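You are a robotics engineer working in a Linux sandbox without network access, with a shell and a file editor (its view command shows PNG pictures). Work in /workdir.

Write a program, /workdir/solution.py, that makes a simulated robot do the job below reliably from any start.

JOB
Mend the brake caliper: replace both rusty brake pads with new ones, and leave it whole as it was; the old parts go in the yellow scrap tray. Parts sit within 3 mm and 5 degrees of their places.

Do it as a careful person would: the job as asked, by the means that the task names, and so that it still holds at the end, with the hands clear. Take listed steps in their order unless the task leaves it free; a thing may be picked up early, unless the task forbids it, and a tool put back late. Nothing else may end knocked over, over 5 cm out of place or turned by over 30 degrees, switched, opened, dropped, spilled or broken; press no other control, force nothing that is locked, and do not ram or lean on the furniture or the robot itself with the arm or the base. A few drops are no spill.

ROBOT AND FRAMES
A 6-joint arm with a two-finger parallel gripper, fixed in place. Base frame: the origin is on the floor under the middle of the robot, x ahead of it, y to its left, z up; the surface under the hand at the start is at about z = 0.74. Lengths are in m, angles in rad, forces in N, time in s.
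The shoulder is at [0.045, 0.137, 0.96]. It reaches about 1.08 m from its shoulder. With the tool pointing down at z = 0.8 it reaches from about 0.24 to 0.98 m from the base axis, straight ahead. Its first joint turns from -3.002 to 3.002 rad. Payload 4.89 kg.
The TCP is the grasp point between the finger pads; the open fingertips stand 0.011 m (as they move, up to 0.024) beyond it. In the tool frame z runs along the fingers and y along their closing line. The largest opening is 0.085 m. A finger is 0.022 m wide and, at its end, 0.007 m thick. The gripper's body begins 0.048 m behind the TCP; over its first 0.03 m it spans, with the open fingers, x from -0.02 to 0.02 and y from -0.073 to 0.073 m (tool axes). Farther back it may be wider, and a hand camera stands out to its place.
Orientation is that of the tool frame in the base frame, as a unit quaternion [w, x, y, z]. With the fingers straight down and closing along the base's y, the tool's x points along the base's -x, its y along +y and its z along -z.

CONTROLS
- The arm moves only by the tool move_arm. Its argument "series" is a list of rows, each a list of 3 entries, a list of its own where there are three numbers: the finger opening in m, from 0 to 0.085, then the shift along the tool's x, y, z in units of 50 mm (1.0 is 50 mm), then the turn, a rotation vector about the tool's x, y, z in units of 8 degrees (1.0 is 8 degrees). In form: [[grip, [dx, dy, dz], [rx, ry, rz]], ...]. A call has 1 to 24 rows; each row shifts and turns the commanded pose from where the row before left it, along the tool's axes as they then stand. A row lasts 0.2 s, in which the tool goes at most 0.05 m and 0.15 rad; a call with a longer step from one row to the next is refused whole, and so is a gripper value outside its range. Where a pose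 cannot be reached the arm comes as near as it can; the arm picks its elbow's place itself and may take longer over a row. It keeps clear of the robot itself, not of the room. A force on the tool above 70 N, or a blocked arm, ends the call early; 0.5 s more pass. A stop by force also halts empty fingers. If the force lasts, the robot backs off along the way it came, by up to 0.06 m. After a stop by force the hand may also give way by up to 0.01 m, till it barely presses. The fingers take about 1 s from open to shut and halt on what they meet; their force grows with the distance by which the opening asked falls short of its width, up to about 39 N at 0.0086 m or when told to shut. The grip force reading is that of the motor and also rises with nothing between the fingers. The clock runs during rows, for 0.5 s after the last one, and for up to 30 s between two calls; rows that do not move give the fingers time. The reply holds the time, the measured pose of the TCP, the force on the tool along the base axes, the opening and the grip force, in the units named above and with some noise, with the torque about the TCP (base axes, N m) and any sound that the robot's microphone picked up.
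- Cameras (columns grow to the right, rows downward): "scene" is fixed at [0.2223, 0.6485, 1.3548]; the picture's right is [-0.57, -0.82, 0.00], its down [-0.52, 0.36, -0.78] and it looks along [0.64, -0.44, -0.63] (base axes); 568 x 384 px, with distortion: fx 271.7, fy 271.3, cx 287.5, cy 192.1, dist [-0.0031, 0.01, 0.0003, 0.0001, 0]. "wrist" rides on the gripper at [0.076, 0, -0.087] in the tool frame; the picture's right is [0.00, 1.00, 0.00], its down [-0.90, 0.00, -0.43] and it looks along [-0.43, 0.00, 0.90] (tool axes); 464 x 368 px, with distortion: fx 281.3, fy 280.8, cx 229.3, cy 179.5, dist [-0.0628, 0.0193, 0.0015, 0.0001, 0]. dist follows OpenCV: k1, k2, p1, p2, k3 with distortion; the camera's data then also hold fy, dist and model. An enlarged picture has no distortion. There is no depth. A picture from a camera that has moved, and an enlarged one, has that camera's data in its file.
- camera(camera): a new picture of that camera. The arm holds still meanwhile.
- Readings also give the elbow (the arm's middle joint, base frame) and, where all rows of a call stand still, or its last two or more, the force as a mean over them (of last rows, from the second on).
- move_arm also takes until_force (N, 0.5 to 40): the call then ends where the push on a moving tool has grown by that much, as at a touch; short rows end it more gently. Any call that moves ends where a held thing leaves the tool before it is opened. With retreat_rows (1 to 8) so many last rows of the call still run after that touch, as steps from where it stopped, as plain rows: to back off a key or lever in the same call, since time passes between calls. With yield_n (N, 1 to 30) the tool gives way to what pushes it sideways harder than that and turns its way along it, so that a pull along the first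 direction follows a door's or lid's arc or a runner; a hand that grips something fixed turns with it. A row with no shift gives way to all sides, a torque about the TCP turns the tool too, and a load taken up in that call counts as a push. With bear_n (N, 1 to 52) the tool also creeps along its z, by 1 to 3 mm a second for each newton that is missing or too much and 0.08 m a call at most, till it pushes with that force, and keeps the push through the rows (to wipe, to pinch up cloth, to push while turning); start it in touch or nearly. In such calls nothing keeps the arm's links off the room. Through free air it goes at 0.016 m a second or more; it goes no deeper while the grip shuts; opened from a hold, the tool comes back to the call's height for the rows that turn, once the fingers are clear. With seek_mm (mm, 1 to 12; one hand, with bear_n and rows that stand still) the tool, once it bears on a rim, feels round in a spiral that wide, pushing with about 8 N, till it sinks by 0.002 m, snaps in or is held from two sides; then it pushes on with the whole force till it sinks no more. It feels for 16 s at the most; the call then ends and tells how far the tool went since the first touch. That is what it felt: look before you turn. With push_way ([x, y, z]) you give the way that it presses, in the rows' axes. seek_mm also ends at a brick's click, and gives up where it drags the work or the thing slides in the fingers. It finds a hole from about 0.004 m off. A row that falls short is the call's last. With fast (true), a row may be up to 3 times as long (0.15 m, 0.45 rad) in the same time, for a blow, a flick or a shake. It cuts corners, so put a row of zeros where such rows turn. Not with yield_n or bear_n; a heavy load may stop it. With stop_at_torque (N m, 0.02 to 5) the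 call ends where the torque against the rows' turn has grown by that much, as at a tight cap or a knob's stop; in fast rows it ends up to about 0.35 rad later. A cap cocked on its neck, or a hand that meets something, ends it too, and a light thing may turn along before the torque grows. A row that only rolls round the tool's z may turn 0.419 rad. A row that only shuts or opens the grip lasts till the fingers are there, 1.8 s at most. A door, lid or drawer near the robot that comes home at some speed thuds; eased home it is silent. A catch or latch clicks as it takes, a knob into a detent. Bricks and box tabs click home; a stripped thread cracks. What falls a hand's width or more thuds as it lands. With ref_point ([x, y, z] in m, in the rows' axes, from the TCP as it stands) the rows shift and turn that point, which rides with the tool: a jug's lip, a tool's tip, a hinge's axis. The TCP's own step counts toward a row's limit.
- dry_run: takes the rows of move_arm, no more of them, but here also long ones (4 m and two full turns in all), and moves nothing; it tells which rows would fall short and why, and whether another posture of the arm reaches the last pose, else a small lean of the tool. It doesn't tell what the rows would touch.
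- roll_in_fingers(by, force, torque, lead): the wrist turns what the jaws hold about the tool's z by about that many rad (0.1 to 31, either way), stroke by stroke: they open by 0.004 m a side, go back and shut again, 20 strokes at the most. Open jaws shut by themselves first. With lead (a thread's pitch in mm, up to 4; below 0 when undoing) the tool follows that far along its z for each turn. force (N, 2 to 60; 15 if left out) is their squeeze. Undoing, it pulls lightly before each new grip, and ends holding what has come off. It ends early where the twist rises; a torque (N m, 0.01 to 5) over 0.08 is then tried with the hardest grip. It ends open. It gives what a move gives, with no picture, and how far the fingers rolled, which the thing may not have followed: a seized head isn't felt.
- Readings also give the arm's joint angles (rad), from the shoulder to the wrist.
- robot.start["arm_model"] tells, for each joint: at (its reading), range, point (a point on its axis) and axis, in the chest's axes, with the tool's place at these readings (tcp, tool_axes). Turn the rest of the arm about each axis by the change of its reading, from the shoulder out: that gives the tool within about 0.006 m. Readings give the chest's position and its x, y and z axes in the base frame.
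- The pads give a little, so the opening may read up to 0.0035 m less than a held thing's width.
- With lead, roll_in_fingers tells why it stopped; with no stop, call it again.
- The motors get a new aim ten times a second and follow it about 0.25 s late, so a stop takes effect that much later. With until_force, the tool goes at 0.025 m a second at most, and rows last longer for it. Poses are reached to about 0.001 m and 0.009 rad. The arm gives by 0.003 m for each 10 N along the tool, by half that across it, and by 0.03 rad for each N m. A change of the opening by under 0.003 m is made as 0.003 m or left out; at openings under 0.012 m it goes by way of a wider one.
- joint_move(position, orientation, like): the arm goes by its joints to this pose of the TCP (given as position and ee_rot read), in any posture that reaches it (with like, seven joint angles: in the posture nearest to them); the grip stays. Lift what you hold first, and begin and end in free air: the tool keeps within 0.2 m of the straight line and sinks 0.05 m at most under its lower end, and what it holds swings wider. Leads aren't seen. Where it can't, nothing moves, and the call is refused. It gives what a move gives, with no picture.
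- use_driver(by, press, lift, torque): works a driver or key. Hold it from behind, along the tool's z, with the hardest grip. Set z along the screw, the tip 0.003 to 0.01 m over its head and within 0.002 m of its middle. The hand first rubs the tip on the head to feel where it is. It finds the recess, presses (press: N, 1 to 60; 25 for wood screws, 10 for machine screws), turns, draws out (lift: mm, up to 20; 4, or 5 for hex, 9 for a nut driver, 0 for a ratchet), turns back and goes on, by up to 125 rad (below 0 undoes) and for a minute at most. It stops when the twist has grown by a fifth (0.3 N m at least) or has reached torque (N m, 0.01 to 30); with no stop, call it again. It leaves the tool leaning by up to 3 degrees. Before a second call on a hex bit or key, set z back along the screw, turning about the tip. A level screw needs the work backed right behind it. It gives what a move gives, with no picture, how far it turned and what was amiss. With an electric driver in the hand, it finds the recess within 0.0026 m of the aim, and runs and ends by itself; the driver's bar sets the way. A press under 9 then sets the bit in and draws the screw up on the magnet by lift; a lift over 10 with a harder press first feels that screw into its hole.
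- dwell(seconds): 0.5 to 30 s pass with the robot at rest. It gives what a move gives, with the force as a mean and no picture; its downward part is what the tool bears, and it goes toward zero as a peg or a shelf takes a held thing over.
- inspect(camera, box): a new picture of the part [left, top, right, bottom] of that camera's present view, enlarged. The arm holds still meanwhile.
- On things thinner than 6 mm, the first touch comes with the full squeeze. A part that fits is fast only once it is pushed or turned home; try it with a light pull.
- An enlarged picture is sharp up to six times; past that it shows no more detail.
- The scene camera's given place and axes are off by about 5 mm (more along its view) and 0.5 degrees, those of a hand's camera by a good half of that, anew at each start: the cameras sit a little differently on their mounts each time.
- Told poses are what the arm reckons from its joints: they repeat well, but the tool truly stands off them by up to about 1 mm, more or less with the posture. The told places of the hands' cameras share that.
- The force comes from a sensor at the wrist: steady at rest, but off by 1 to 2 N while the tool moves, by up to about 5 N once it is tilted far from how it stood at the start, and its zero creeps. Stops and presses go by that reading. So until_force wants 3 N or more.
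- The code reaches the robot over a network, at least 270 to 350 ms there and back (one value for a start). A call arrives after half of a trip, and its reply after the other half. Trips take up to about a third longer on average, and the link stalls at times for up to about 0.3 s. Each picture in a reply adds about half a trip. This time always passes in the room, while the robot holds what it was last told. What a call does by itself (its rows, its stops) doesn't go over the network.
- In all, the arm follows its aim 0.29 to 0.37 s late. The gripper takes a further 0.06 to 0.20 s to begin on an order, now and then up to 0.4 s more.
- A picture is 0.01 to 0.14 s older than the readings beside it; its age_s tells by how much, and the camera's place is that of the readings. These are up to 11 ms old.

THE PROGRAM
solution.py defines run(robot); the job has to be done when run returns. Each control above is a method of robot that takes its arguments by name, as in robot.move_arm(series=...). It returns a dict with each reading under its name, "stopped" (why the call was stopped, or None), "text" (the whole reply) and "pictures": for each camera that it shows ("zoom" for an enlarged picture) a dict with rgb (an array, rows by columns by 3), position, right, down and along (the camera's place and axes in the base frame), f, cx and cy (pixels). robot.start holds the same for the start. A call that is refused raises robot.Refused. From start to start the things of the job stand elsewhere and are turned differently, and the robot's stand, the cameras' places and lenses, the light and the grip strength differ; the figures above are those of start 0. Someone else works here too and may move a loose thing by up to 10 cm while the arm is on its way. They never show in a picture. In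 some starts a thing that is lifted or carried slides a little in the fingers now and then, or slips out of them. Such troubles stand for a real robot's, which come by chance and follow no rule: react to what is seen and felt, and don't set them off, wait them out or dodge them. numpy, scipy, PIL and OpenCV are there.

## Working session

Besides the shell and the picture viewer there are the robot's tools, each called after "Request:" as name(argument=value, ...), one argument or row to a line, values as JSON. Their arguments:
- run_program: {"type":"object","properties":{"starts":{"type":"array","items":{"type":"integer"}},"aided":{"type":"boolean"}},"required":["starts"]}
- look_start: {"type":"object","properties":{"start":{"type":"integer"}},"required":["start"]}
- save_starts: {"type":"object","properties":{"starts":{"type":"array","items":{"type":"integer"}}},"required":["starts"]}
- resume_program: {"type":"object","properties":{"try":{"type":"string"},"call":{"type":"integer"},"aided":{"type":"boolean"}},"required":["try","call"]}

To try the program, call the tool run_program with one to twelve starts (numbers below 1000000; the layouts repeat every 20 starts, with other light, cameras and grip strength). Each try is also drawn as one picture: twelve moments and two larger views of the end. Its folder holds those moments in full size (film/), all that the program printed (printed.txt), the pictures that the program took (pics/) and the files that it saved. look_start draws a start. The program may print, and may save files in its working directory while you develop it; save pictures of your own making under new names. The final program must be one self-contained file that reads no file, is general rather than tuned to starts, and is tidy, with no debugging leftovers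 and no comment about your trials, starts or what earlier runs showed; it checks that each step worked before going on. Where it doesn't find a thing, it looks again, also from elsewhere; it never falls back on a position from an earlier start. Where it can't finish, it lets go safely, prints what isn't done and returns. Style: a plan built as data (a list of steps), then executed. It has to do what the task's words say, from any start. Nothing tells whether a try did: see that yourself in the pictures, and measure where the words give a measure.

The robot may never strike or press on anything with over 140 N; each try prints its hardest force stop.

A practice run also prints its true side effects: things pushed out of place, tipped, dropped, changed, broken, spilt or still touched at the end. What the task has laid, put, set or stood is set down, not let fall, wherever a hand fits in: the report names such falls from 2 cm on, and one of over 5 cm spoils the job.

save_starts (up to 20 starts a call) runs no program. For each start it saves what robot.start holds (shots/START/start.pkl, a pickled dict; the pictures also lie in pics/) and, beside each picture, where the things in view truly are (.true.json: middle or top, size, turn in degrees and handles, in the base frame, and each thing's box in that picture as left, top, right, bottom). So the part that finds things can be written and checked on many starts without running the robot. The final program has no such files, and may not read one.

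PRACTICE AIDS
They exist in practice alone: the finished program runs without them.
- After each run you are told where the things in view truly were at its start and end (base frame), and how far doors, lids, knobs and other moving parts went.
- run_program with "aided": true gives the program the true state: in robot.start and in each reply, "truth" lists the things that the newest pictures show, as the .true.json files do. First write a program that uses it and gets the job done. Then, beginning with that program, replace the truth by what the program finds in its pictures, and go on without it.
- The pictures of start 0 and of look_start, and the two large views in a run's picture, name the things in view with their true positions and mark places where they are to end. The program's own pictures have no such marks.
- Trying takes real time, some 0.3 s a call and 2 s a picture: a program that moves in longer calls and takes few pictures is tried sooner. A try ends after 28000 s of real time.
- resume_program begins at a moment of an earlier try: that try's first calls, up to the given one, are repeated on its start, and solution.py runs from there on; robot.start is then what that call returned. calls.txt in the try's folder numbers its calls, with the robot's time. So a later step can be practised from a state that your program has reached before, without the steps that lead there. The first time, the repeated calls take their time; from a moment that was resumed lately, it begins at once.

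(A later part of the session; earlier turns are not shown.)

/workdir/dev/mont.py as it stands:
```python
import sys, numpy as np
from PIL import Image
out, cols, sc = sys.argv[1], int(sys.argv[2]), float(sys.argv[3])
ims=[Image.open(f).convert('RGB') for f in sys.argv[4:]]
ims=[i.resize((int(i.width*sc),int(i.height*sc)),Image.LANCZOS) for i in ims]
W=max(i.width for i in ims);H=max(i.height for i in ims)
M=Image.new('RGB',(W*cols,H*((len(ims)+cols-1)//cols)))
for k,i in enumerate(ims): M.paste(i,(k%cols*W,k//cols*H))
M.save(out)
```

```bash
cd /workdir; ls; ls src dev runs; wc -l src/*; cat dev/build.sh; cat src/10_geometry.py
```

```text
a.png
b.png
c.png
dev
m0.png
m1.png
pics
runs
shots
solution.py
src
start0
dev:
base.py
build.sh
cal.pkl
lib.py
mont.py
t1.py
t2.py
t3.py
t4.py
tri.py
util.py

runs:
002_start0
003_start0
004_start0
005_start0
006_start0
006_start1
006_start10
006_start11
006_start12
006_start13
006_start16
006_start18
006_start19
006_start4
006_start5
006_start6
007_start0

src:
10_geometry.py
20_shapes.py
30_vision.py
  253 src/10_geometry.py
  110 src/20_shapes.py
  200 src/30_vision.py
  563 total
cd /workdir; cat src/*.py > dev/lib.py
"""Replace both brake pads of the caliper.

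Things are found by fitting edge models of them to the pictures, and are taken and set down
with grasps that are checked against everything that was found. The job itself is the list PLAN
at the end of the file. Shapes are given in mm; all else is in m, rad and N.
"""
import itertools
from functools import cached_property, lru_cache

import cv2
import numpy as np
from scipy.spatial import ConvexHull
from scipy.spatial.transform import Rotation

MM = 0.001
DEG = np.pi / 180
BENCH_Z = 0.74
X, Y, Z = np.eye(3)


class Setback(Exception):
    """A step did not work out, and may be tried again."""


# ---------------------------------------------------------------- poses (4 x 4 matrices)

def pose(position=(0, 0, 0), rotation=np.eye(3)):
    result = np.eye(4)
    result[:3, :3], result[:3, 3] = rotation, position
    return result


def shift(x=0.0, y=0.0, z=0.0):
    return pose((x, y, z))


def turn(axis, angle):
    return pose(rotation=Rotation.from_rotvec(np.multiply(axis, angle)).as_matrix())


def inverse(frame):
    return pose(-frame[:3, :3].T @ frame[:3, 3], frame[:3, :3].T)


def apply(frame, points):
    return np.asarray(points) @ frame[:3, :3].T + frame[:3, 3]


def nudged(frame, change):
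    """The pose shifted by change[:3] and turned about its own origin by change[3:]."""
    return pose(frame[:3, 3] + change[:3], Rotation.from_rotvec(change[3:]).as_matrix() @ frame[:3, :3])


def difference(frame, reference):
    """The change that nudges the reference onto the pose."""
    spin = Rotation.from_matrix(frame[:3, :3] @ reference[:3, :3].T).as_rotvec()
    return np.r_[frame[:3, 3] - reference[:3, 3], spin]


def apart(frame, reference):
    """Distance and angle between two poses."""
    change = difference(frame, reference)
    return np.linalg.norm(change[:3]), np.linalg.norm(change[3:])


def near(frame, reference, distance, angle):
    gap, twist = apart(frame, reference)
    return gap <= distance and twist <= angle


def unit(vectors):
    return vectors / np.maximum(np.linalg.norm(vectors, axis=-1, keepdims=True), 1e-12)


def heading(vector):
    return np.arctan2(vector[1], vector[0])


def wrapped(angle):
    return (angle + np.pi) % (2 * np.pi) - np.pi


def angle_between(a, b):
    return np.arccos(np.clip(a @ b, -1, 1))


def sphere_directions(count):
    index = np.arange(count) + 0.5
    height, around = 1 - 2 * index / count, np.pi * (1 + 5 ** 0.5) * index
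    radius = np.sqrt(1 - height ** 2)
    return np.c_[radius * np.cos(around), radius * np.sin(around), height]


# ---------------------------------------------------------------- models

ANY, RED, RUST, YELLOW, BLUE, GREY, DARK, STEEL = range(8)
DIRECTIONS = sphere_directions(240)


class Solid:
    """A convex piece of a shape, spanned by corners in mm; `drawn` if its edges show in pictures."""

    def __init__(self, corners, colour=ANY, drawn=True):
        self.hull = ConvexHull(np.asarray(corners, float) * MM)
        self.corners = self.hull.points[self.hull.vertices]
        self.planes = np.unique(self.hull.equations.round(7) + 0.0, axis=0)
        self.middle = (self.corners.min(0) + self.corners.max(0)) / 2
        self.radius = np.linalg.norm(self.corners - self.middle, axis=1).max()
        self.colour, self.drawn = colour, drawn

    def edges(self):
        """Each edge as its two ends and the normals of its two faces."""
        hull = self.hull
        for face, neighbours in enumerate(hull.neighbors):
            for opposite, other in enumerate(neighbours):
                first, second = hull.equations[face, :3], hull.equations[other, :3]
                if face < other and first @ second < 0.99999:
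                    yield (*hull.points[np.delete(hull.simplices[face], opposite)], first, second)

    def distance(self, points):
        """A lower bound of the distance to each point; negative inside."""
        return (points @ self.planes[:, :3].T + self.planes[:, 3]).max(-1)

    def hides(self, eye, points, swell):
        """Which points are hidden from the eye by the solid, grown by `swell`."""
        outside = self.planes[:, :3] @ eye + self.planes[:, 3] - swell
        slope = (points - eye) @ self.planes[:, :3].T
        slope[np.abs(slope) < 1e-12] = 1e-12
        crossing = -outside / slope
        enter = np.where(slope < 0, crossing, 0).max(1)
        leave = np.where(slope > 0, crossing, 1).min(1)
        return np.maximum(enter, 0) < np.minimum(leave, 1)


class Shape:
    """Convex solids, and lines on their faces, sampled along the edges every `spacing` mm."""

    def __init__(self, solids, spacing, lines=()):
        self.solids = solids
        self.corners = np.vstack([solid.corners for solid in solids])
        self.middle = (self.corners.min(0) + self.corners.max(0)) / 2
        self.radius = np.linalg.norm(self.corners - self.middle, axis=1).max()
        edges = [(*edge, solid.drawn) for solid in solids for edge in solid.edges()]
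        for path, normal in lines:
            path = np.asarray(path, float) * MM
            edges += [(a, b, normal, normal, True) for a, b in zip(path, path[1:])]
        start, end, first, second, drawn = (np.array(column) for column in zip(*edges))
        counts = np.maximum(1, np.linalg.norm(end - start, axis=1) / (spacing * MM) + 0.5).astype(int)
        owner = np.repeat(np.arange(len(counts)), counts)
        share = np.concatenate([(np.arange(count) + 0.5) / count for count in counts])
        points = start[owner] + (end - start)[owner] * share[:, None]
        depth = self.distance(points)
        self.skin = np.vstack([self.corners, points[depth > -MM]])
        keep = drawn[owner] & (depth > -0.05 * MM)
        owner = owner[keep]
        self.points, self.tangents = points[keep], unit(end - start)[owner]
        self.lengths = (np.linalg.norm(end - start, axis=1) / counts)[owner] / (spacing * MM)
        self.normals = np.stack([first[owner], second[owner]])
        bend = (self.normals[0] * self.normals[1]).sum(1)
        self.rounded = (bend > np.cos(25 * DEG)) & (bend < 0.999999)

    def distance(self, points):
        return np.min([solid.distance(points) for solid in self.solids], axis=0)

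    def hides(self, eye, points, swell):
        return np.any([solid.hides(eye, points, swell) for solid in self.solids], axis=0)

    def edges_seen(self, eye):
        """Indices of the edge samples that show from the eye."""
        facing = ((eye - self.points) * self.normals).sum(-1) > 0
        index = np.flatnonzero(np.where(self.rounded, facing[0] != facing[1], facing.any(0)))
        return index[~self.hides(eye, self.points[index], -0.05 * MM)]

    @cached_property
    def surface(self):
        """Points spread evenly over the faces, with their normals and colours."""
        rng = np.random.default_rng(0)
        triangles = np.vstack([solid.hull.points[solid.hull.simplices] for solid in self.solids])
        normals = np.vstack([solid.hull.equations[:, :3] for solid in self.solids])
        colours = np.concatenate([[solid.colour] * len(solid.hull.simplices) for solid in self.solids])
        area = np.linalg.norm(np.cross(*(triangles[:, 1:] - triangles[:, :1]).swapaxes(0, 1)), axis=1)
        face = rng.choice(len(area), 1500, p=area / area.sum())
        points = (triangles[face] * rng.dirichlet([1, 1, 1], len(face))[:, :, None]).sum(1)
        keep = self.distance(points + 0.1 * MM * normals[face]) > 0
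        return points[keep], normals[face][keep], colours[face][keep]

    def surface_seen(self, eye):
        """Indices of the surface points that show from the eye, and how squarely each does."""
        points, normals, _ = self.surface
        facing = (unit(eye - points) * normals).sum(1)
        index = np.flatnonzero(facing > 0)
        index = index[~self.hides(eye, points[index], -0.05 * MM)]
        return index, facing[index]

    @cached_property
    def aspects(self):
        """For each of DIRECTIONS, some edge samples and surface points that show from there."""
        def spread(index, weights, count):
            return index[np.searchsorted(np.cumsum(weights), (np.arange(count) + 0.5) / count * weights.sum())]

        edges, faces = [], []
        for direction in DIRECTIONS:
            eye = self.middle + direction * 6 * self.radius
            index = self.edges_seen(eye)
            across = np.linalg.norm(np.cross(self.tangents[index], direction), axis=1)
            edges.append(spread(index, self.lengths[index] * across, 60))
            faces.append(spread(*self.surface_seen(eye), 30))
        return np.array(edges), np.array(faces)


def gap_between(shape, frame, other, other_frame, enough=0.03):
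    """The clearance between two shapes at their poses, up to `enough`."""
    relative = inverse(other_frame) @ frame
    gap = enough
    for mine, theirs, into in ((shape, other, relative), (other, shape, inverse(relative))):
        middle = apply(into, mine.middle)
        close = [solid for solid in theirs.solids if solid.distance(middle) < mine.radius + enough]
        if not close:
            return gap
        points = apply(into, mine.skin)
        low, high = theirs.corners.min(0) - enough, theirs.corners.max(0) + enough
        points = points[((points > low) & (points < high)).all(1)]
        if len(points):
            gap = min(gap, *(solid.distance(points).min() for solid in close))
    return gap


def box(xs, ys, zs, colour=ANY, drawn=True):
    return Solid(list(itertools.product(xs, ys, zs)), colour, drawn)


def on_plane(outline, axis, level):
    return np.insert(np.asarray(outline, float), axis, level, axis=1)


def prism(outline, axis, levels, colour=ANY, drawn=True):
    """An outline in the two other coordinates, drawn out along an axis."""
    return Solid(np.vstack([on_plane(outline, axis, level) for level in levels]), colour, drawn)


def ring(a, b, radius, count=16, phase=0.0):
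    angles = phase + np.linspace(0, 2 * np.pi, count + 1)
    return np.c_[a + radius * np.cos(angles), b + radius * np.sin(angles)]


def mirrored(outline):
    return [(side * a, b) for a, b in outline for side in (-1, 1)]


def both(extent):
    return -extent, extent
```

```bash
cd /workdir; cat src/20_shapes.py src/30_vision.py
```

```text
def caliper_shape():
    """Origin on the bench under its middle; x runs along the pins from head to tip."""
    solids = [box(both(75), both(90), (0, 5), DARK), box(both(9.8), both(32.7), (36, 68), STEEL),
              box(both(28), both(39), (5, 35.8), DARK, False),
              prism(ring(38, -62, 5, 6), 2, (62, 86), STEEL, False)]
    for s in (-1, 1):
        bridge = [(s * 38.7, 74), (s * 51.8, 74), (s * 68.7, 59), (s * 68.7, 5), (s * 38.7, 5)]
        solids += [prism(mirrored([(52, 74.5), (70, 60), (70, 22), (56, 5)]), 0, (s * 27.9, s * 47), RED),
                   prism(bridge, 0, both(27.9), RED),
                   prism(mirrored([(19.8, 74), (21.3, 70), (21.3, 36)]), 1, (s * 32.7, s * 38.7), STEEL)]
        for t in (-1, 1):
            solids += [box((s * 34.3, s * 42.9), (t * 15.1, t * 32.9), (70, 95.3), RED),
                       prism(ring(t * 24, 47, 21.2, 24), 0, (s * 46, s * 56.2), RED),
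                       prism(ring(t * 58, 48, 5.8, 6, 30 * DEG), 0, (s * 46, s * 54), STEEL, False),
                       prism(ring(s * 63, t * 78, 5.8, 6), 2, (4, 10), STEEL, False)]
    return Shape(solids, 3)


def pad_shape(lining, colour):
    """Origin in the middle of the backing; z points to the edge with the holes, y to the lining."""
    outline = mirrored([(34.2, 30), (37.5, 26.7), (37.5, -26.7), (34.2, -30)])
    solids = [prism(outline, 1, both(2.5), colour)]
    solids += [box((s * 1.1, s * 30.8), (2.5, 2.5 + lining), (-28.6, 10), GREY) for s in (-1, 1)]
    lines = [(on_plane(ring(s * 24, 21, 4.3, 12), 1, t * 2.5), t * Y) for s in (-1, 1) for t in (-1, 1)]
    return Shape(solids, 2, lines)


def pin_shape():
    """Origin in the middle of the head; x points to the tip, and two flats face along y."""
    shank = [on_plane(ring(0, 0, radius), 0, level) for level, radius in ((6, 2.9), (92.5, 2.9), (99, 0.8))]
    return Shape([prism(ring(0, 0, 7.5, 6, 30 * DEG), 0, both(6.9), YELLOW), Solid(np.vstack(shank), YELLOW)], 2)


def plate_shape():
    """Origin under the middle of its top sheet; x runs along the knob, z points up."""
    solids = [box(both(30.9), both(13.9), (0, 1.4), STEEL), box(both(11.7), both(5.8), (1, 15.2), STEEL)]
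    for s in (-1, 1):
        solids += [box(both(20.4), (s * 14.3, s * 15.7), (-14.9, 0.5), STEEL),
                   box(both(20.4), (s * 14.3, s * 30.8), (-14.9, -13.5), STEEL)]
    return Shape(solids, 2)


def tray_shape():
    """Origin on the bench under its middle; y runs along its length."""
    solids = [box(both(78), both(98), (0, 4), YELLOW, False)]
    for s in (-1, 1):
        solids += [box((s * 76, s * 80), both(100), (0, 30)), box(both(80), (s * 96, s * 100), (0, 30))]
    return Shape(solids, 6)


def stand_shape():
    """Origin on the bench under its middle; y runs along its two rails."""
    return Shape([box((-30, -3), both(105), (0, 24), GREY), box((15, 30), both(105), (0, 24), GREY),
                  box(both(29), both(104), (0, 4), GREY, False)], 6)


def leaflet_shape():
    """Origin on the bench under the middle of its front edge; it leans back along x."""
    def on_face(across, up, proud=0.0):
        return across * Y + up * slope + proud * normal

    slope, normal = unit(np.array([140.0, 0, 265])), unit(np.array([-265.0, 0, 140]))
    sheet = [on_face(*corner) for corner in itertools.product(both(210), (0, 300), (0, -3))]
    lines = [([on_face(across, 8), on_face(across, 268)], normal) for across in (-67, 67)]
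    lines += [([on_face(-202, up), on_face(202, up)], normal) for up in (138, 268)]
    return Shape([Solid(sheet, ANY), box((10, 193), both(200), (0, 2), GREY, False)], 8, lines)


def fingertip(opening):
    """How far the fingertips stand beyond the TCP; they swing on parallel links."""
    return np.sqrt(0.0575 ** 2 - (opening / 2 - 0.0056) ** 2) - 0.033


@lru_cache(maxsize=None)
def hand_shape(opening, as_seen=False):
    """The gripper and the wrist in the tool frame; in pictures the pads reach beyond what touches."""
    face, tip = opening / 2 / MM, fingertip(opening) / MM
    swing = np.arctan2(37, 44) - np.arctan2(face - 5.6, tip + 33)
    elbow = (30.6 + 31.7 * np.cos(swing - 0.12), -83.5 + 31.7 * np.sin(swing - 0.12))
    if as_seen:
        tip += 2.7
    end = ring(6, tip - 5, 5, 16)[:5] if as_seen else [(11, tip)]
    outline = mirrored([*end, (11, tip - 37.5)])
    solids = [box(both(20), both(40), (-80, -60), DARK, False),
              prism(ring(0, 0, 45, 8, 22.5 * DEG), 2, (-190, -78), DARK, False),
              prism(ring(0, 0, 60, 8), 2, (-305, -190), DARK, False)]
    for side in (-1, 1):
        def link(width, *joints):
            corners = np.vstack([ring(y, z, 6.5, 6) for y, z in joints]) * (side, 1)
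            return prism(corners, 0, both(width), DARK, False)

        solids += [prism(outline, 1, (side * face, side * (face + 1.4)), DARK),
                   prism(outline, 1, (side * (face + 1.4), side * (face + 6.7)), GREY, False),
                   box(both(7.5), (side * (face + 6), side * (face + 14)), (tip - 45, tip - 11), DARK, False),
                   link(13.5, (face + 9, tip - 42), (face + 25.6, tip - 51)),
                   link(19.5, (face + 7.6, tip - 44.5), (13.2, -77.5)),
                   link(13.5, (face + 25.6, tip - 51), elbow, (30.6, -83.5))]
    return Shape(solids, 4)


CALIPER, PIN, PLATE = caliper_shape(), pin_shape(), plate_shape()
NEW_PAD, OLD_PAD = pad_shape(10, BLUE), pad_shape(2.5, RUST)
TRAY, STAND, LEAFLET = tray_shape(), stand_shape(), leaflet_shape()

PLATE_SEAT = shift(z=0.096)
PIN_SEATS = {'left': shift(-0.05, 0.024, 0.087), 'right': shift(-0.05, -0.024, 0.087)}
PAD_SEATS = {'near': shift(-0.0245, 0, 0.066) @ turn(Z, -90 * DEG),
             'far': shift(0.0245, 0, 0.066) @ turn(Z, 90 * DEG)}


# ---------------------------------------------------------------- pictures

class Lens:
    """What is learnt about a camera: its colour cast, and how it truly sits against its told place."""

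    def __init__(self):
        self.gain = np.ones(3)
        self.correction = np.eye(4)

    def balance(self, pictures):
        pixels = np.vstack([picture['rgb'][::4, ::4].reshape(-1, 3) for picture in pictures]).astype(float)
        top = pixels.max(1)
        plain = pixels[(top > 60) & (top < 240) & (pixels.min(1) > 0.65 * top)]
        if len(plain) > 100:
            self.gain = 1 / np.median(plain / plain.mean(1, keepdims=True), axis=0)


def told_pose(picture):
    axes = np.c_[picture['right'], picture['down'], picture['along']]
    return pose(picture['position'], Rotation.from_matrix(axes).as_matrix())


class View:
    """An undistorted picture with its camera; `hand` is the gripper's shape and pose in it."""

    def __init__(self, picture, lens, hand=None):
        self.lens, self.hand, self.told = lens, hand, told_pose(picture)
        self.focal = np.array([picture['f'], picture.get('fy', picture['f'])])
        self.centre = np.array([picture['cx'], picture['cy']])
        rgb = np.ascontiguousarray(picture['rgb'])
        if picture.get('dist') is not None:
            matrix = np.array([[self.focal[0], 0, self.centre[0]], [0, self.focal[1], self.centre[1]], Z])
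            maps = cv2.initUndistortRectifyMap(matrix, np.array(picture['dist'], float), None, matrix,
                                               rgb.shape[1::-1], cv2.CV_32FC1)
            rgb = cv2.remap(rgb, *maps, cv2.INTER_CUBIC, borderMode=cv2.BORDER_REPLICATE)
        self.image = cv2.GaussianBlur(rgb.astype(np.float32), (0, 0), 0.7)
        self.size = np.array(rgb.shape[1::-1])

    @property
    def pose(self):
        return self.told @ self.lens.correction

    def pixels(self, points):
        """Where points in the camera's frame show."""
        return points[..., :2] / np.maximum(points[..., 2:], 0.01) * self.focal + self.centre

    def project(self, points):
        return self.pixels(apply(inverse(self.pose), points))

    def contains(self, pixels, border=3):
        return ((pixels > border) & (pixels < self.size - 1 - border)).all(-1)

    def rays(self, pixels):
        slopes = (np.asarray(pixels, float) - self.centre) / self.focal
        return unit(np.concatenate([slopes, np.ones_like(slopes[..., :1])], -1) @ self.pose[:3, :3].T)

    def on_level(self, pixels, height):
        rays, eye = self.rays(pixels), self.pose[:3, 3]
        return eye + rays * (height - eye[2]) / np.minimum(rays[..., 2:], -1e-3)

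    def hidden(self, points, screens, swell=0.4 * MM):
        """Which points lie behind the hand or one of the screens (shapes with poses)."""
        result = np.zeros(len(points), bool)
        eye = self.pose[:3, 3]
        rays = unit(points - eye)
        for shape, frame in screens:
            miss = np.linalg.norm(np.cross(rays, apply(frame, shape.middle) - eye), axis=1)
            index = np.flatnonzero(~result & (miss < shape.radius))
            if len(index):
                back = inverse(frame)
                toward = points[index] - 2 * MM * rays[index]
                result[index] = shape.hides(apply(back, eye), apply(back, toward), swell)
        return result

    def screens(self, others):
        return list(others) + ([self.hand] if self.hand else [])

    @cached_property
    def colours(self):
        """A mask for each colour of the models."""
        hue, saturation, value = cv2.split(cv2.cvtColor(self.image * self.lens.gain.astype(np.float32),
                                                        cv2.COLOR_RGB2HSV))
        vivid = (saturation > 0.3) & (saturation * value > 12)
        return np.stack([np.ones_like(vivid), vivid & ((hue > 335) | (hue < 11)),
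                         vivid & (hue >= 11) & (hue < 35), vivid & (hue >= 35) & (hue < 70),
                         vivid & (hue > 200) & (hue < 245) & (saturation > 0.36),
                         ~vivid, ~vivid & (value < 95), ~vivid & (value > 45)])

    @cached_property
    def edge_distances(self):
        """For each of eight edge directions, how many pixels it is to the next edge like that."""
        smooth = cv2.GaussianBlur(16 * np.sqrt(self.image + 8), (0, 0), 0.8)
        across, down = cv2.Sobel(smooth, cv2.CV_32F, 1, 0), cv2.Sobel(smooth, cv2.CV_32F, 0, 1)
        channel = (across ** 2 + down ** 2).argmax(2)[..., None]
        across, down = (np.take_along_axis(slope, channel, 2)[..., 0] for slope in (across, down))
        edges = cv2.Canny(np.int16(4 * across), np.int16(4 * down), 45, 90, L2gradient=True) > 0
        sector = np.arctan2(down, across) * 8 / np.pi
        alike = [edges & (np.abs((sector - k + 4) % 8 - 4) < 1) for k in range(8)]
        return np.stack([cv2.distanceTransform(np.uint8(~mask), cv2.DIST_L2, 3) for mask in alike]).clip(0, 999)

    def edge_offsets(self, pixels, normals, reach):
        """How far along each normal the likeliest edge lies, and how strong that edge is."""
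        steps = np.arange(-np.ceil(reach) - 1, np.ceil(reach) + 1.1, 0.5)
        profile = 0
        for aside in (-1.5, 0, 1.5):
            line = (pixels + aside * normals[:, ::-1] * (1, -1))[:, None] + steps[:, None] * normals[:, None]
            profile += cv2.remap(self.image, line.astype(np.float32), None, cv2.INTER_CUBIC,
                                 borderMode=cv2.BORDER_REPLICATE) / 3
        slope = np.sqrt(((profile[:, 2:] - profile[:, :-2]) ** 2).mean(2))
        before, here, after = slope[:, :-2], slope[:, 1:-1], slope[:, 2:]
        merit = np.sqrt(here) * np.exp(-(steps[2:-2] / reach) ** 2) * ((here >= before) & (here > after) & (here > 1.5))
        at = np.arange(len(pixels)), merit.argmax(1)
        bend = np.minimum(before[at] - 2 * here[at] + after[at], -1e-6)
        offsets = steps[2:-2][at[1]] + 0.25 * np.clip((before[at] - after[at]) / bend, -1, 1)
        return offsets, here[at] * (merit[at] > 0)

    def blobs(self, colour, height, smallest, largest, join=5):
        """The patches of a colour, as points on a level, that cover an area between the given ones."""
        mask = np.uint8(self.colours[colour])
        joined = cv2.morphologyEx(mask, cv2.MORPH_CLOSE, np.ones((join, join), np.uint8))
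        _, _, stats, middles = cv2.connectedComponentsWithStats(joined)
        points = self.on_level(middles[1:], height)
        depth = apply(inverse(self.pose), points)[:, 2]
        areas = stats[1:, cv2.CC_STAT_AREA] * (depth / self.focal[0]) ** 2
        return [points[k] for k in np.argsort(-areas) if smallest < areas[k] < largest]


# ---------------------------------------------------------------- fitting models to pictures

class EdgeMatch:
    """The edges of a shape in a view, each sample paired with an edge of the picture nearby."""

    def __init__(self, view, shape, frame, screens, reach):
        relative = inverse(view.pose) @ frame
        index = shape.edges_seen(inverse(relative)[:3, 3])
        self.whole = shape.lengths[index].sum()
        index = index[view.contains(view.pixels(apply(relative, shape.points[index])))]
        self.index = index = index[~view.hidden(apply(frame, shape.points[index]), screens)]
        points = apply(relative, shape.points[index])
        self.pixels = view.pixels(points)
        along = view.pixels(points + 0.1 * MM * shape.tangents[index] @ relative[:3, :3].T) - self.pixels
        self.normals = normals = unit(along)[:, ::-1] * (1, -1)
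        scale = view.focal[0] / max(np.median(points[:, 2]), 0.05) if len(index) else 1.0
        self.noise = np.hypot(0.45, 0.15 * MM * scale)
        self.reach = max(2.5, reach * scale)
        self.offsets, strength = view.edge_offsets(self.pixels, normals, self.reach) if len(index) else np.zeros((2, 0))
        self.shares = shape.lengths[index] * np.minimum(1, np.linalg.norm(along, axis=1) / (0.1 * MM * scale))
        self.clarity = np.minimum(1, strength / 5)
        slope = normals * view.focal / points[:, 2:]
        slope = np.c_[slope, -(slope * points[:, :2]).sum(1) / points[:, 2]]
        in_room = slope @ view.pose[:3, :3].T
        self.by_pose = np.c_[in_room, np.cross(shape.points[index] @ frame[:3, :3].T, in_room)]
        self.by_lens = -np.c_[slope, np.cross(points, slope)]

    @property
    def weights(self):
        width = max(self.noise, self.reach / 3)
        return 0.2 * self.shares * self.clarity / (1 + (self.offsets / width) ** 2) ** 2 / width ** 2

    @property
    def found(self):
        """How much of the edges in view is there in the picture."""
        return (self.shares * np.minimum(1, 2 * self.clarity) * np.exp(-0.5 * (self.offsets / (2 * self.noise)) ** 2)).sum()


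FREE = np.array([0.02, 0.02, 0.02, 0.3, 0.3, 0.3])
UPRIGHT = np.array([0.02, 0.02, 0.001, 0.002, 0.002, 0.3])


def refine(shape, start, views, screens=(), slack=FREE, reaches=(3, 2, 2, 1.2, 1.2, 0.8, 0.8)):
    """The pose near `start` that best lays the shape's edges on those of the views."""
    frame = start
    for reach in reaches:
        stiffness, pull = np.diag(slack ** -2.0), -difference(frame, start) / slack ** 2
        for view in views:
            match = EdgeMatch(view, shape, frame, view.screens(screens), reach * MM)
            weighted = match.by_pose.T * match.weights
            stiffness, pull = stiffness + weighted @ match.by_pose, pull + weighted @ match.offsets
        frame = nudged(frame, np.linalg.solve(stiffness, pull))
    return frame


def calibrate(lens, finger_views, shape=None, frame=np.eye(4), views=(), screens=()):
    """Fit the hand camera's mount to the fingers, and with it the pose of a shape seen from several sides."""
    start = frame
    slack = np.r_[UPRIGHT * (1, 1, 3, 1, 1, 1), [0.003] * 3, [0.3 * DEG] * 3]
    for reach in (2.5, 2, 1.5, 1.2, 1, 0.8, 0.6, 0.6):
        stiffness = np.diag(slack ** -2.0)
        pull = -np.r_[difference(frame, start), difference(lens.correction, np.eye(4))] / slack ** 2
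        matches = [(EdgeMatch(view, *view.hand, (), reach * MM / 2), 0) for view in finger_views]
        matches += [(EdgeMatch(view, shape, frame, view.screens(screens), reach * MM), 1) for view in views]
        for match, moves in matches:
            slopes = np.c_[match.by_pose * moves, match.by_lens]
            weighted = slopes.T * match.weights * (0.3 if moves else 10)
            stiffness, pull = stiffness + weighted @ slopes, pull + weighted @ match.offsets
        step = np.linalg.solve(stiffness, pull)
        frame, lens.correction = nudged(frame, step[:6]), lens.correction @ nudged(np.eye(4), step[6:])
    return frame
```

```bash
cd /workdir; cat dev/util.py dev/base.py dev/t4.py
```

```text
import sys, os, json, pickle, time
os.system('sh /workdir/dev/build.sh')
sys.path.insert(0,'/workdir/dev')
from lib import *
import lib
from PIL import Image
np.set_printoptions(precision=2, suppress=True, linewidth=200)
S12=[0,1,4,5,6,10,11,12,13,16,18,19]
def tool_of(a):
    q=a['ee_rot']; return pose(a['position'], Rotation.from_quat(list(q[1:])+[q[0]]).as_matrix())
def load_pic(f):
    p=json.load(open(f+'.json')); p['rgb']=np.array(Image.open(f+'.png').convert('RGB')); return p
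def load(s):
    d=pickle.load(open(f'/workdir/runs/006_start{s}/data.pkl','rb'))
    w=[e for e in d if e['tag']!='scene']
    ms=[inverse(tool_of(e['arm']))@told_pose(e['pic']) for e in w]
    mount=nudged(ms[0], np.median([difference(m,ms[0]) for m in ms],0))
    lens=Lens(); lens.balance([e['pic'] for e in d if e['tag']=='first']); lens.mount=mount
    out={}
    for e in w:
        out.setdefault(e['tag'],[]).append(View(e['pic'],lens,(hand_shape(e['arm']['grip_width'],True), told_pose(e['pic'])@inverse(mount))))
    sl=Lens(); e=[e for e in d if e['tag']=='scene'][0]; sl.balance([e['pic']]); out['scene']=[View(e['pic'],sl)]
    T={}
    for e in d:
        for t in e['truth'] or []:
            if 'centre' in t and t not in T.setdefault(t['name'],[]): T[t['name']].append(t)
    pl=T['anti-rattle plate'][0]
    C=shift(*pl['centre'][:2],0.74)@turn(Z,(pl['yaw']+90)*DEG)
    return out,lens,C,T
def fitted(C):
    return [(PLATE,C@PLATE_SEAT)]+[(PIN,C@s) for s in PIN_SEATS.values()]+[(OLD_PAD,C@s) for s in PAD_SEATS.values()]
def draw(view, things, sc=2, gamma=0.75, hand=True):
    im=cv2.resize(np.uint8(255*(view.image.clip(0,255)/255)**gamma),None,fx=sc,fy=sc,interpolation=cv2.INTER_CUBIC)
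    for k,(sh,fr) in enumerate(things):
        scr=[t for j,t in enumerate(things) if j!=k]
        m=EdgeMatch(view,sh,fr,view.screens(scr) if hand else scr,0.001)
        for p,o,c in zip(m.pixels,m.offsets,m.clarity):
            q=(p+0.5)*sc-0.5
            cv2.circle(im,(int(q[0]*16),int(q[1]*16)),16,(0,255,0) if c>0 and abs(o)<2*m.noise else (255,0,255),-1,cv2.LINE_AA,4)
    return im
def mont(ims, cols, f='/workdir/a.png'):
    W=max(i.shape[1] for i in ims);H=max(i.shape[0] for i in ims)
    M=np.zeros((H*((len(ims)+cols-1)//cols),W*cols,3),np.uint8)
    for k,i in enumerate(ims): M[k//cols*H:k//cols*H+i.shape[0],k%cols*W:k%cols*W+i.shape[1]]=i
    Image.fromarray(M).save(f)
def dmm(a,b=np.eye(4)):
    return difference(a,b)*np.r_[[1000]*3,[1/DEG]*3]

def planes_fit(items, sym=(0,1), reaches=(4,4,3,3,3,2.5,2.5,2.5,2.5)):
    keys={}; ms=[]
    for view,sh,fr,scr,off in items:
        m=EdgeMatch(view,sh,fr,scr,0.001)
        if not len(m.index): continue
        g=m.by_pose[:,:3]@fr[:3,:3]; J=np.zeros((len(g),200))
        for k,i in enumerate(m.index):
            n1,n2=sh.normals[:,i]; p=sh.points[i]
            if n1@n2>0.9999: continue
            A=np.linalg.inv(np.array([n1,n2,sh.tangents[i]]))
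            for j,n in enumerate((n1,n2)):
                nn=n.copy(); pp=p.copy()
                for ax in sym:
                    if pp[ax]<0: nn[ax]*=-1; pp[ax]*=-1
                key=tuple(np.round(nn,2)+0.0)+(round(float(nn@(pp-off))*1000+.001,1),)
                if sh is PIN: key=(key[0],0,0,key[3])
                J[k,keys.setdefault(key,len(keys))]+=g[k]@A[:,j]/1000
        ms.append((view,m,J))
    n=len(keys); x=np.zeros(n)
    for r in reaches:
        H=np.eye(n); b=-x.copy()
        for view,m,J in ms:
            J=J[:,:n]; m.reach=r
            m.offsets,st=view.edge_offsets(m.pixels+m.normals*(J@x)[:,None],m.normals,r); m.clarity=np.minimum(1,st/5)
            H+=(J.T*m.weights*5)@J; b+=(J.T*m.weights*5)@m.offsets
        x+=np.linalg.solve(H,b)
    sd=np.sqrt(np.diag(np.linalg.inv(H)))
    print('; '.join(f"{tuple(float(a) for a in k[:3])} {k[3]}->{k[3]+x[i]:.2f}".replace('.0,',',').replace('.0)',')') for k,i in sorted(keys.items()) if sd[i]<0.15))
def run_views(run, ids, lens):
    out=[]
    for i in ids:
        p=load_pic(f'/workdir/runs/{run}/pics/{i:03d}_zoom'); out.append(View(p,lens,(hand_shape(0.0852,True),told_pose(p)@inverse(lens.mount))))
    return out
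def pad_truth(t):
    F=shift(*t['centre'])@turn(Z,t['yaw']*DEG)@turn(X,-t['tilt']*DEG)
    return F@shift(y=-0.005)
import numpy as np, cv2, pickle
from scipy.spatial.transform import Rotation as Rot
np.set_printoptions(precision=4, suppress=True, linewidth=200)
LOG = open('log.txt', 'w')
def log(*a):
    print(*a, file=LOG); LOG.flush()
def quat_to_mat(q):
    return Rot.from_quat([q[1], q[2], q[3], q[0]]).as_matrix()
def mat_to_quat(R):
    q = Rot.from_matrix(R).as_quat()
    return [float(q[3]), float(q[0]), float(q[1]), float(q[2])]
def rz(a): return Rot.from_euler('z', a).as_matrix()
def ry(a): return Rot.from_euler('y', a).as_matrix()
def rx(a): return Rot.from_euler('x', a).as_matrix()
DOWN = np.diag([-1., 1., -1.])
CAM_P = np.array([0.076, 0, -0.087])
CAM_A = np.array([-0.43, 0, 0.9026])
D = np.pi/180
V = lambda *a: np.array(a, float)

class Arm:
    def __init__(s, robot):
        s.r = robot; s.last = robot.start; s.grip = min(0.085, robot.start['grip_width'])
        s.upd(robot.start); s.cp, s.cR = s.p.copy(), s.R.copy()
    def upd(s, rep):
        s.last = rep
        s.p = np.array(rep['position']); s.R = quat_to_mat(rep['ee_rot'])
        return rep
    def rows(s, p0, R0, p, R, step=0.045, turn=0.14):
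        rv = Rot.from_matrix(R0.T @ R).as_rotvec()
        n = int(max(1, np.ceil(np.linalg.norm(p - p0) / step), np.ceil(np.linalg.norm(rv) / turn)))
        out = []
        for i in range(n):
            Ri = R0 @ Rot.from_rotvec(rv * i / n).as_matrix()
            out.append([s.grip, list(Ri.T @ (p - p0) / n / 0.05), list(rv / n / (8 * D))])
        return out
    def go(s, p, R=None, step=0.045, tag='', hold=0, **kw):
        R = s.cR if R is None else R
        rows = s.rows(s.cp, s.cR, np.array(p), R, step) + [[s.grip,[0,0,0],[0,0,0]]]*hold
        for i in range(0, len(rows), 24):
            rep = s.upd(s.r.move_arm(series=rows[i:i+24], **kw))
            if rep['stopped']: log('STOP', rep['stopped']); break
        s.cp, s.cR = (s.p.copy(), s.R.copy()) if rep['stopped'] or np.linalg.norm(s.p-p)>0.005 else (np.array(p), R)
        log(tag, s.p, 'err', np.round((s.p - p) * 1000, 1), np.round(Rot.from_matrix(s.R @ R.T).as_rotvec() / D, 2), 'F', rep['contact_force'], rep['wrist_torque'], 'w', rep['grip_width'], rep['gripper_force'], 't', rep['time'], s.extra(rep))
        return rep
    def extra(s, rep):
        return {k: v for k, v in rep.items() if k not in ('stopped', 'text', 'time', 'position', 'ee_rot', 'contact_force', 'wrist_torque', 'grip_width', 'gripper_force', 'joint angles', 'elbow', "joints allow a turn about the tool's z of", 'chest position', 'chest axes', 'truth', 'pictures')} or ''
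    def jaw(s, w, n=1):
        s.grip = w
        rep = s.upd(s.r.move_arm(series=[[w,[0,0,0],[0,0,0]]]*n))
        log('jaw', w, s.p, 'F', rep['contact_force'], rep['wrist_torque'], 'w', rep['grip_width'], rep['gripper_force'], 't', rep['time'], rep['stopped'], s.extra(rep))
    def look(s, target, R, dist):
        p = np.array(target) - R @ (CAM_P + CAM_A * dist)
        return s.go(p, R, tag='look')
    def zoom(s, P, half):
        c = dict(position=s.p + s.R @ CAM_P, right=s.R[:,1], along=s.R @ CAM_A, down=s.R @ V(-0.9026,0,-0.43), f=281, cx=230, cy=180)
        u, v = project(c, P)[0]
        h = half * c['f'] / ((np.array(P) - c['position']) @ c['along'])
        return s.r.inspect(camera='wrist', box=[int(max(0,u-h*1.25)), int(max(0,v-h)), int(min(464,u+h*1.25)), int(min(368,v+h))])
    def truth(s, name=''):
        for t in s.r.camera(camera='scene')['truth']:
            if name in t['name']: log('   T', t['name'], t.get('centre'), t['yaw'], t.get('tilt'), t.get('foot_top_z'))
def project(c, P):
    d = np.atleast_2d(P) - c['position']
    z = d @ c['along']
    return np.stack([c['cx'] + c['f'] * (d @ c['right']) / z, c['cy'] + c.get('fy', c['f']) * (d @ c['down']) / z], -1)
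from util import *
from scipy.optimize import least_squares
cal=pickle.load(open('cal.pkl','rb'))
D={};ci=[];pi=[]
for s in S12:
    v,lens,C,T=load(s); F,lens.correction=cal[s]
    F=calibrate(lens,[],CALIPER,F,v['cal'],fitted(F)); cal[s]=(F,lens.correction.copy())
    D[s]=(v['fing'],lens)
    ci+=[(w,CALIPER,refine(CALIPER,F,[w],fitted(F),np.array([1,1,1,2,2,2])*1e-3,(1,1,.7,.7)),w.screens(fitted(F)),0) for w in v['cal']+v['firstzoom']]
pickle.dump(cal,open('cal.pkl','wb'))
planes_fit(ci)
def pts(q,w,side,big):
    e,dz,r,hw,th,tilt,e2,dz2,tilt2=q
    if not big: e,dz,tilt=e2,dz2,tilt2
    tip=fingertip(w)*1000+dz; f=w*500+e
    a=np.linspace(0,np.pi/2,7)
    sil=np.vstack([np.c_[hw-r+r*np.cos(a[3:]),tip-r+r*np.sin(a[3:])],np.c_[np.linspace(hw-r,r-hw,8)[1:-1],[tip]*6],np.c_[r-hw-r*np.sin(a),tip-r+r*np.cos(a)],np.c_[[-hw]*10,np.linspace(tip-r-2,tip-22,10)]])
    L=[on_plane(sil,1,f), np.c_[[hw]*14,[f+th]*14,np.linspace(tip-8,tip-35,14)], np.c_[[hw-r+r*.87]*6,np.linspace(f+.5,f+5.5,6),[tip-r+r*.49]*6]]
    out=[]
    for l in L:
        l=l.copy(); l[:,1]+=tilt*DEG*(l[:,2]-tip); l[:,1]*=side; out.append(l/1000)
    return out
def proj(q,c,s):
    vs,lens=D[s]; lens.correction=cal[s][1]@nudged(np.eye(4),c*np.r_[[1e-3]*3,[DEG]*3]); o=[]
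    d=W[s]
    for k,side in ((0,-1),(1,1),(2,-1),(2,1)):
        for l in pts(q,d[k],side,k<2): o.append((vs[k],vs[k].project(apply(vs[k].hand[1],l))))
    return o
W={s:[e['arm']['grip_width'] for e in pickle.load(open(f'/workdir/runs/006_start{s}/data.pkl','rb')) if e['tag']=='fing'] for s in S12}
x=np.r_[0.4,2.7,5,11,1.5,0,0.4,2.7,0,np.zeros(72)]
for reach in (14,8,4,3):
    tg={}
    for i,s in enumerate(S12):
        tg[s]=[]
        for w,p in proj(x[:9],x[9+6*i:15+6*i],s):
            n=unit(np.gradient(p,axis=0))[:,::-1]*(1,-1); o,st=w.edge_offsets(p,n,reach); tg[s].append((p+n*o[:,None],n,st>3))
    def res(x):
        r=[]
        for i,s in enumerate(S12):
            c=x[9+6*i:15+6*i]
            for (w,p),(t,n,ok) in zip(proj(x[:9],c,s),tg[s]): r.append(((p-t)*n).sum(1)*ok/0.5)
            r.append(c/np.r_[[.7]*3,[.2]*3])
        return np.concatenate(r)
    R=least_squares(res,x,loss='soft_l1',max_nfev=8); x=R.x; print(x[:9],np.median(abs(R.fun))*.5)
print(np.c_[x[9:].reshape(-1,6),[dmm(D[s][1].correction) for s in S12]]); print(np.mean([dmm(D[s][1].correction) for s in S12],0))
```

```bash
cd /workdir; python dev/mont.py a.png 2 1.6 start0/pics/000_scene.png start0/pics/000_wrist.png; cat shots/0/*.json | head -c 3000; ls shots/0 shots/0/pics
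```

```text
shots/0:
pics
start.pkl

shots/0/pics:
000_scene.json
000_scene.png
000_scene.true.json
000_wrist.json
000_wrist.png
000_wrist.true.jsoncat: 'shots/0/*.json': No such file or directory
```

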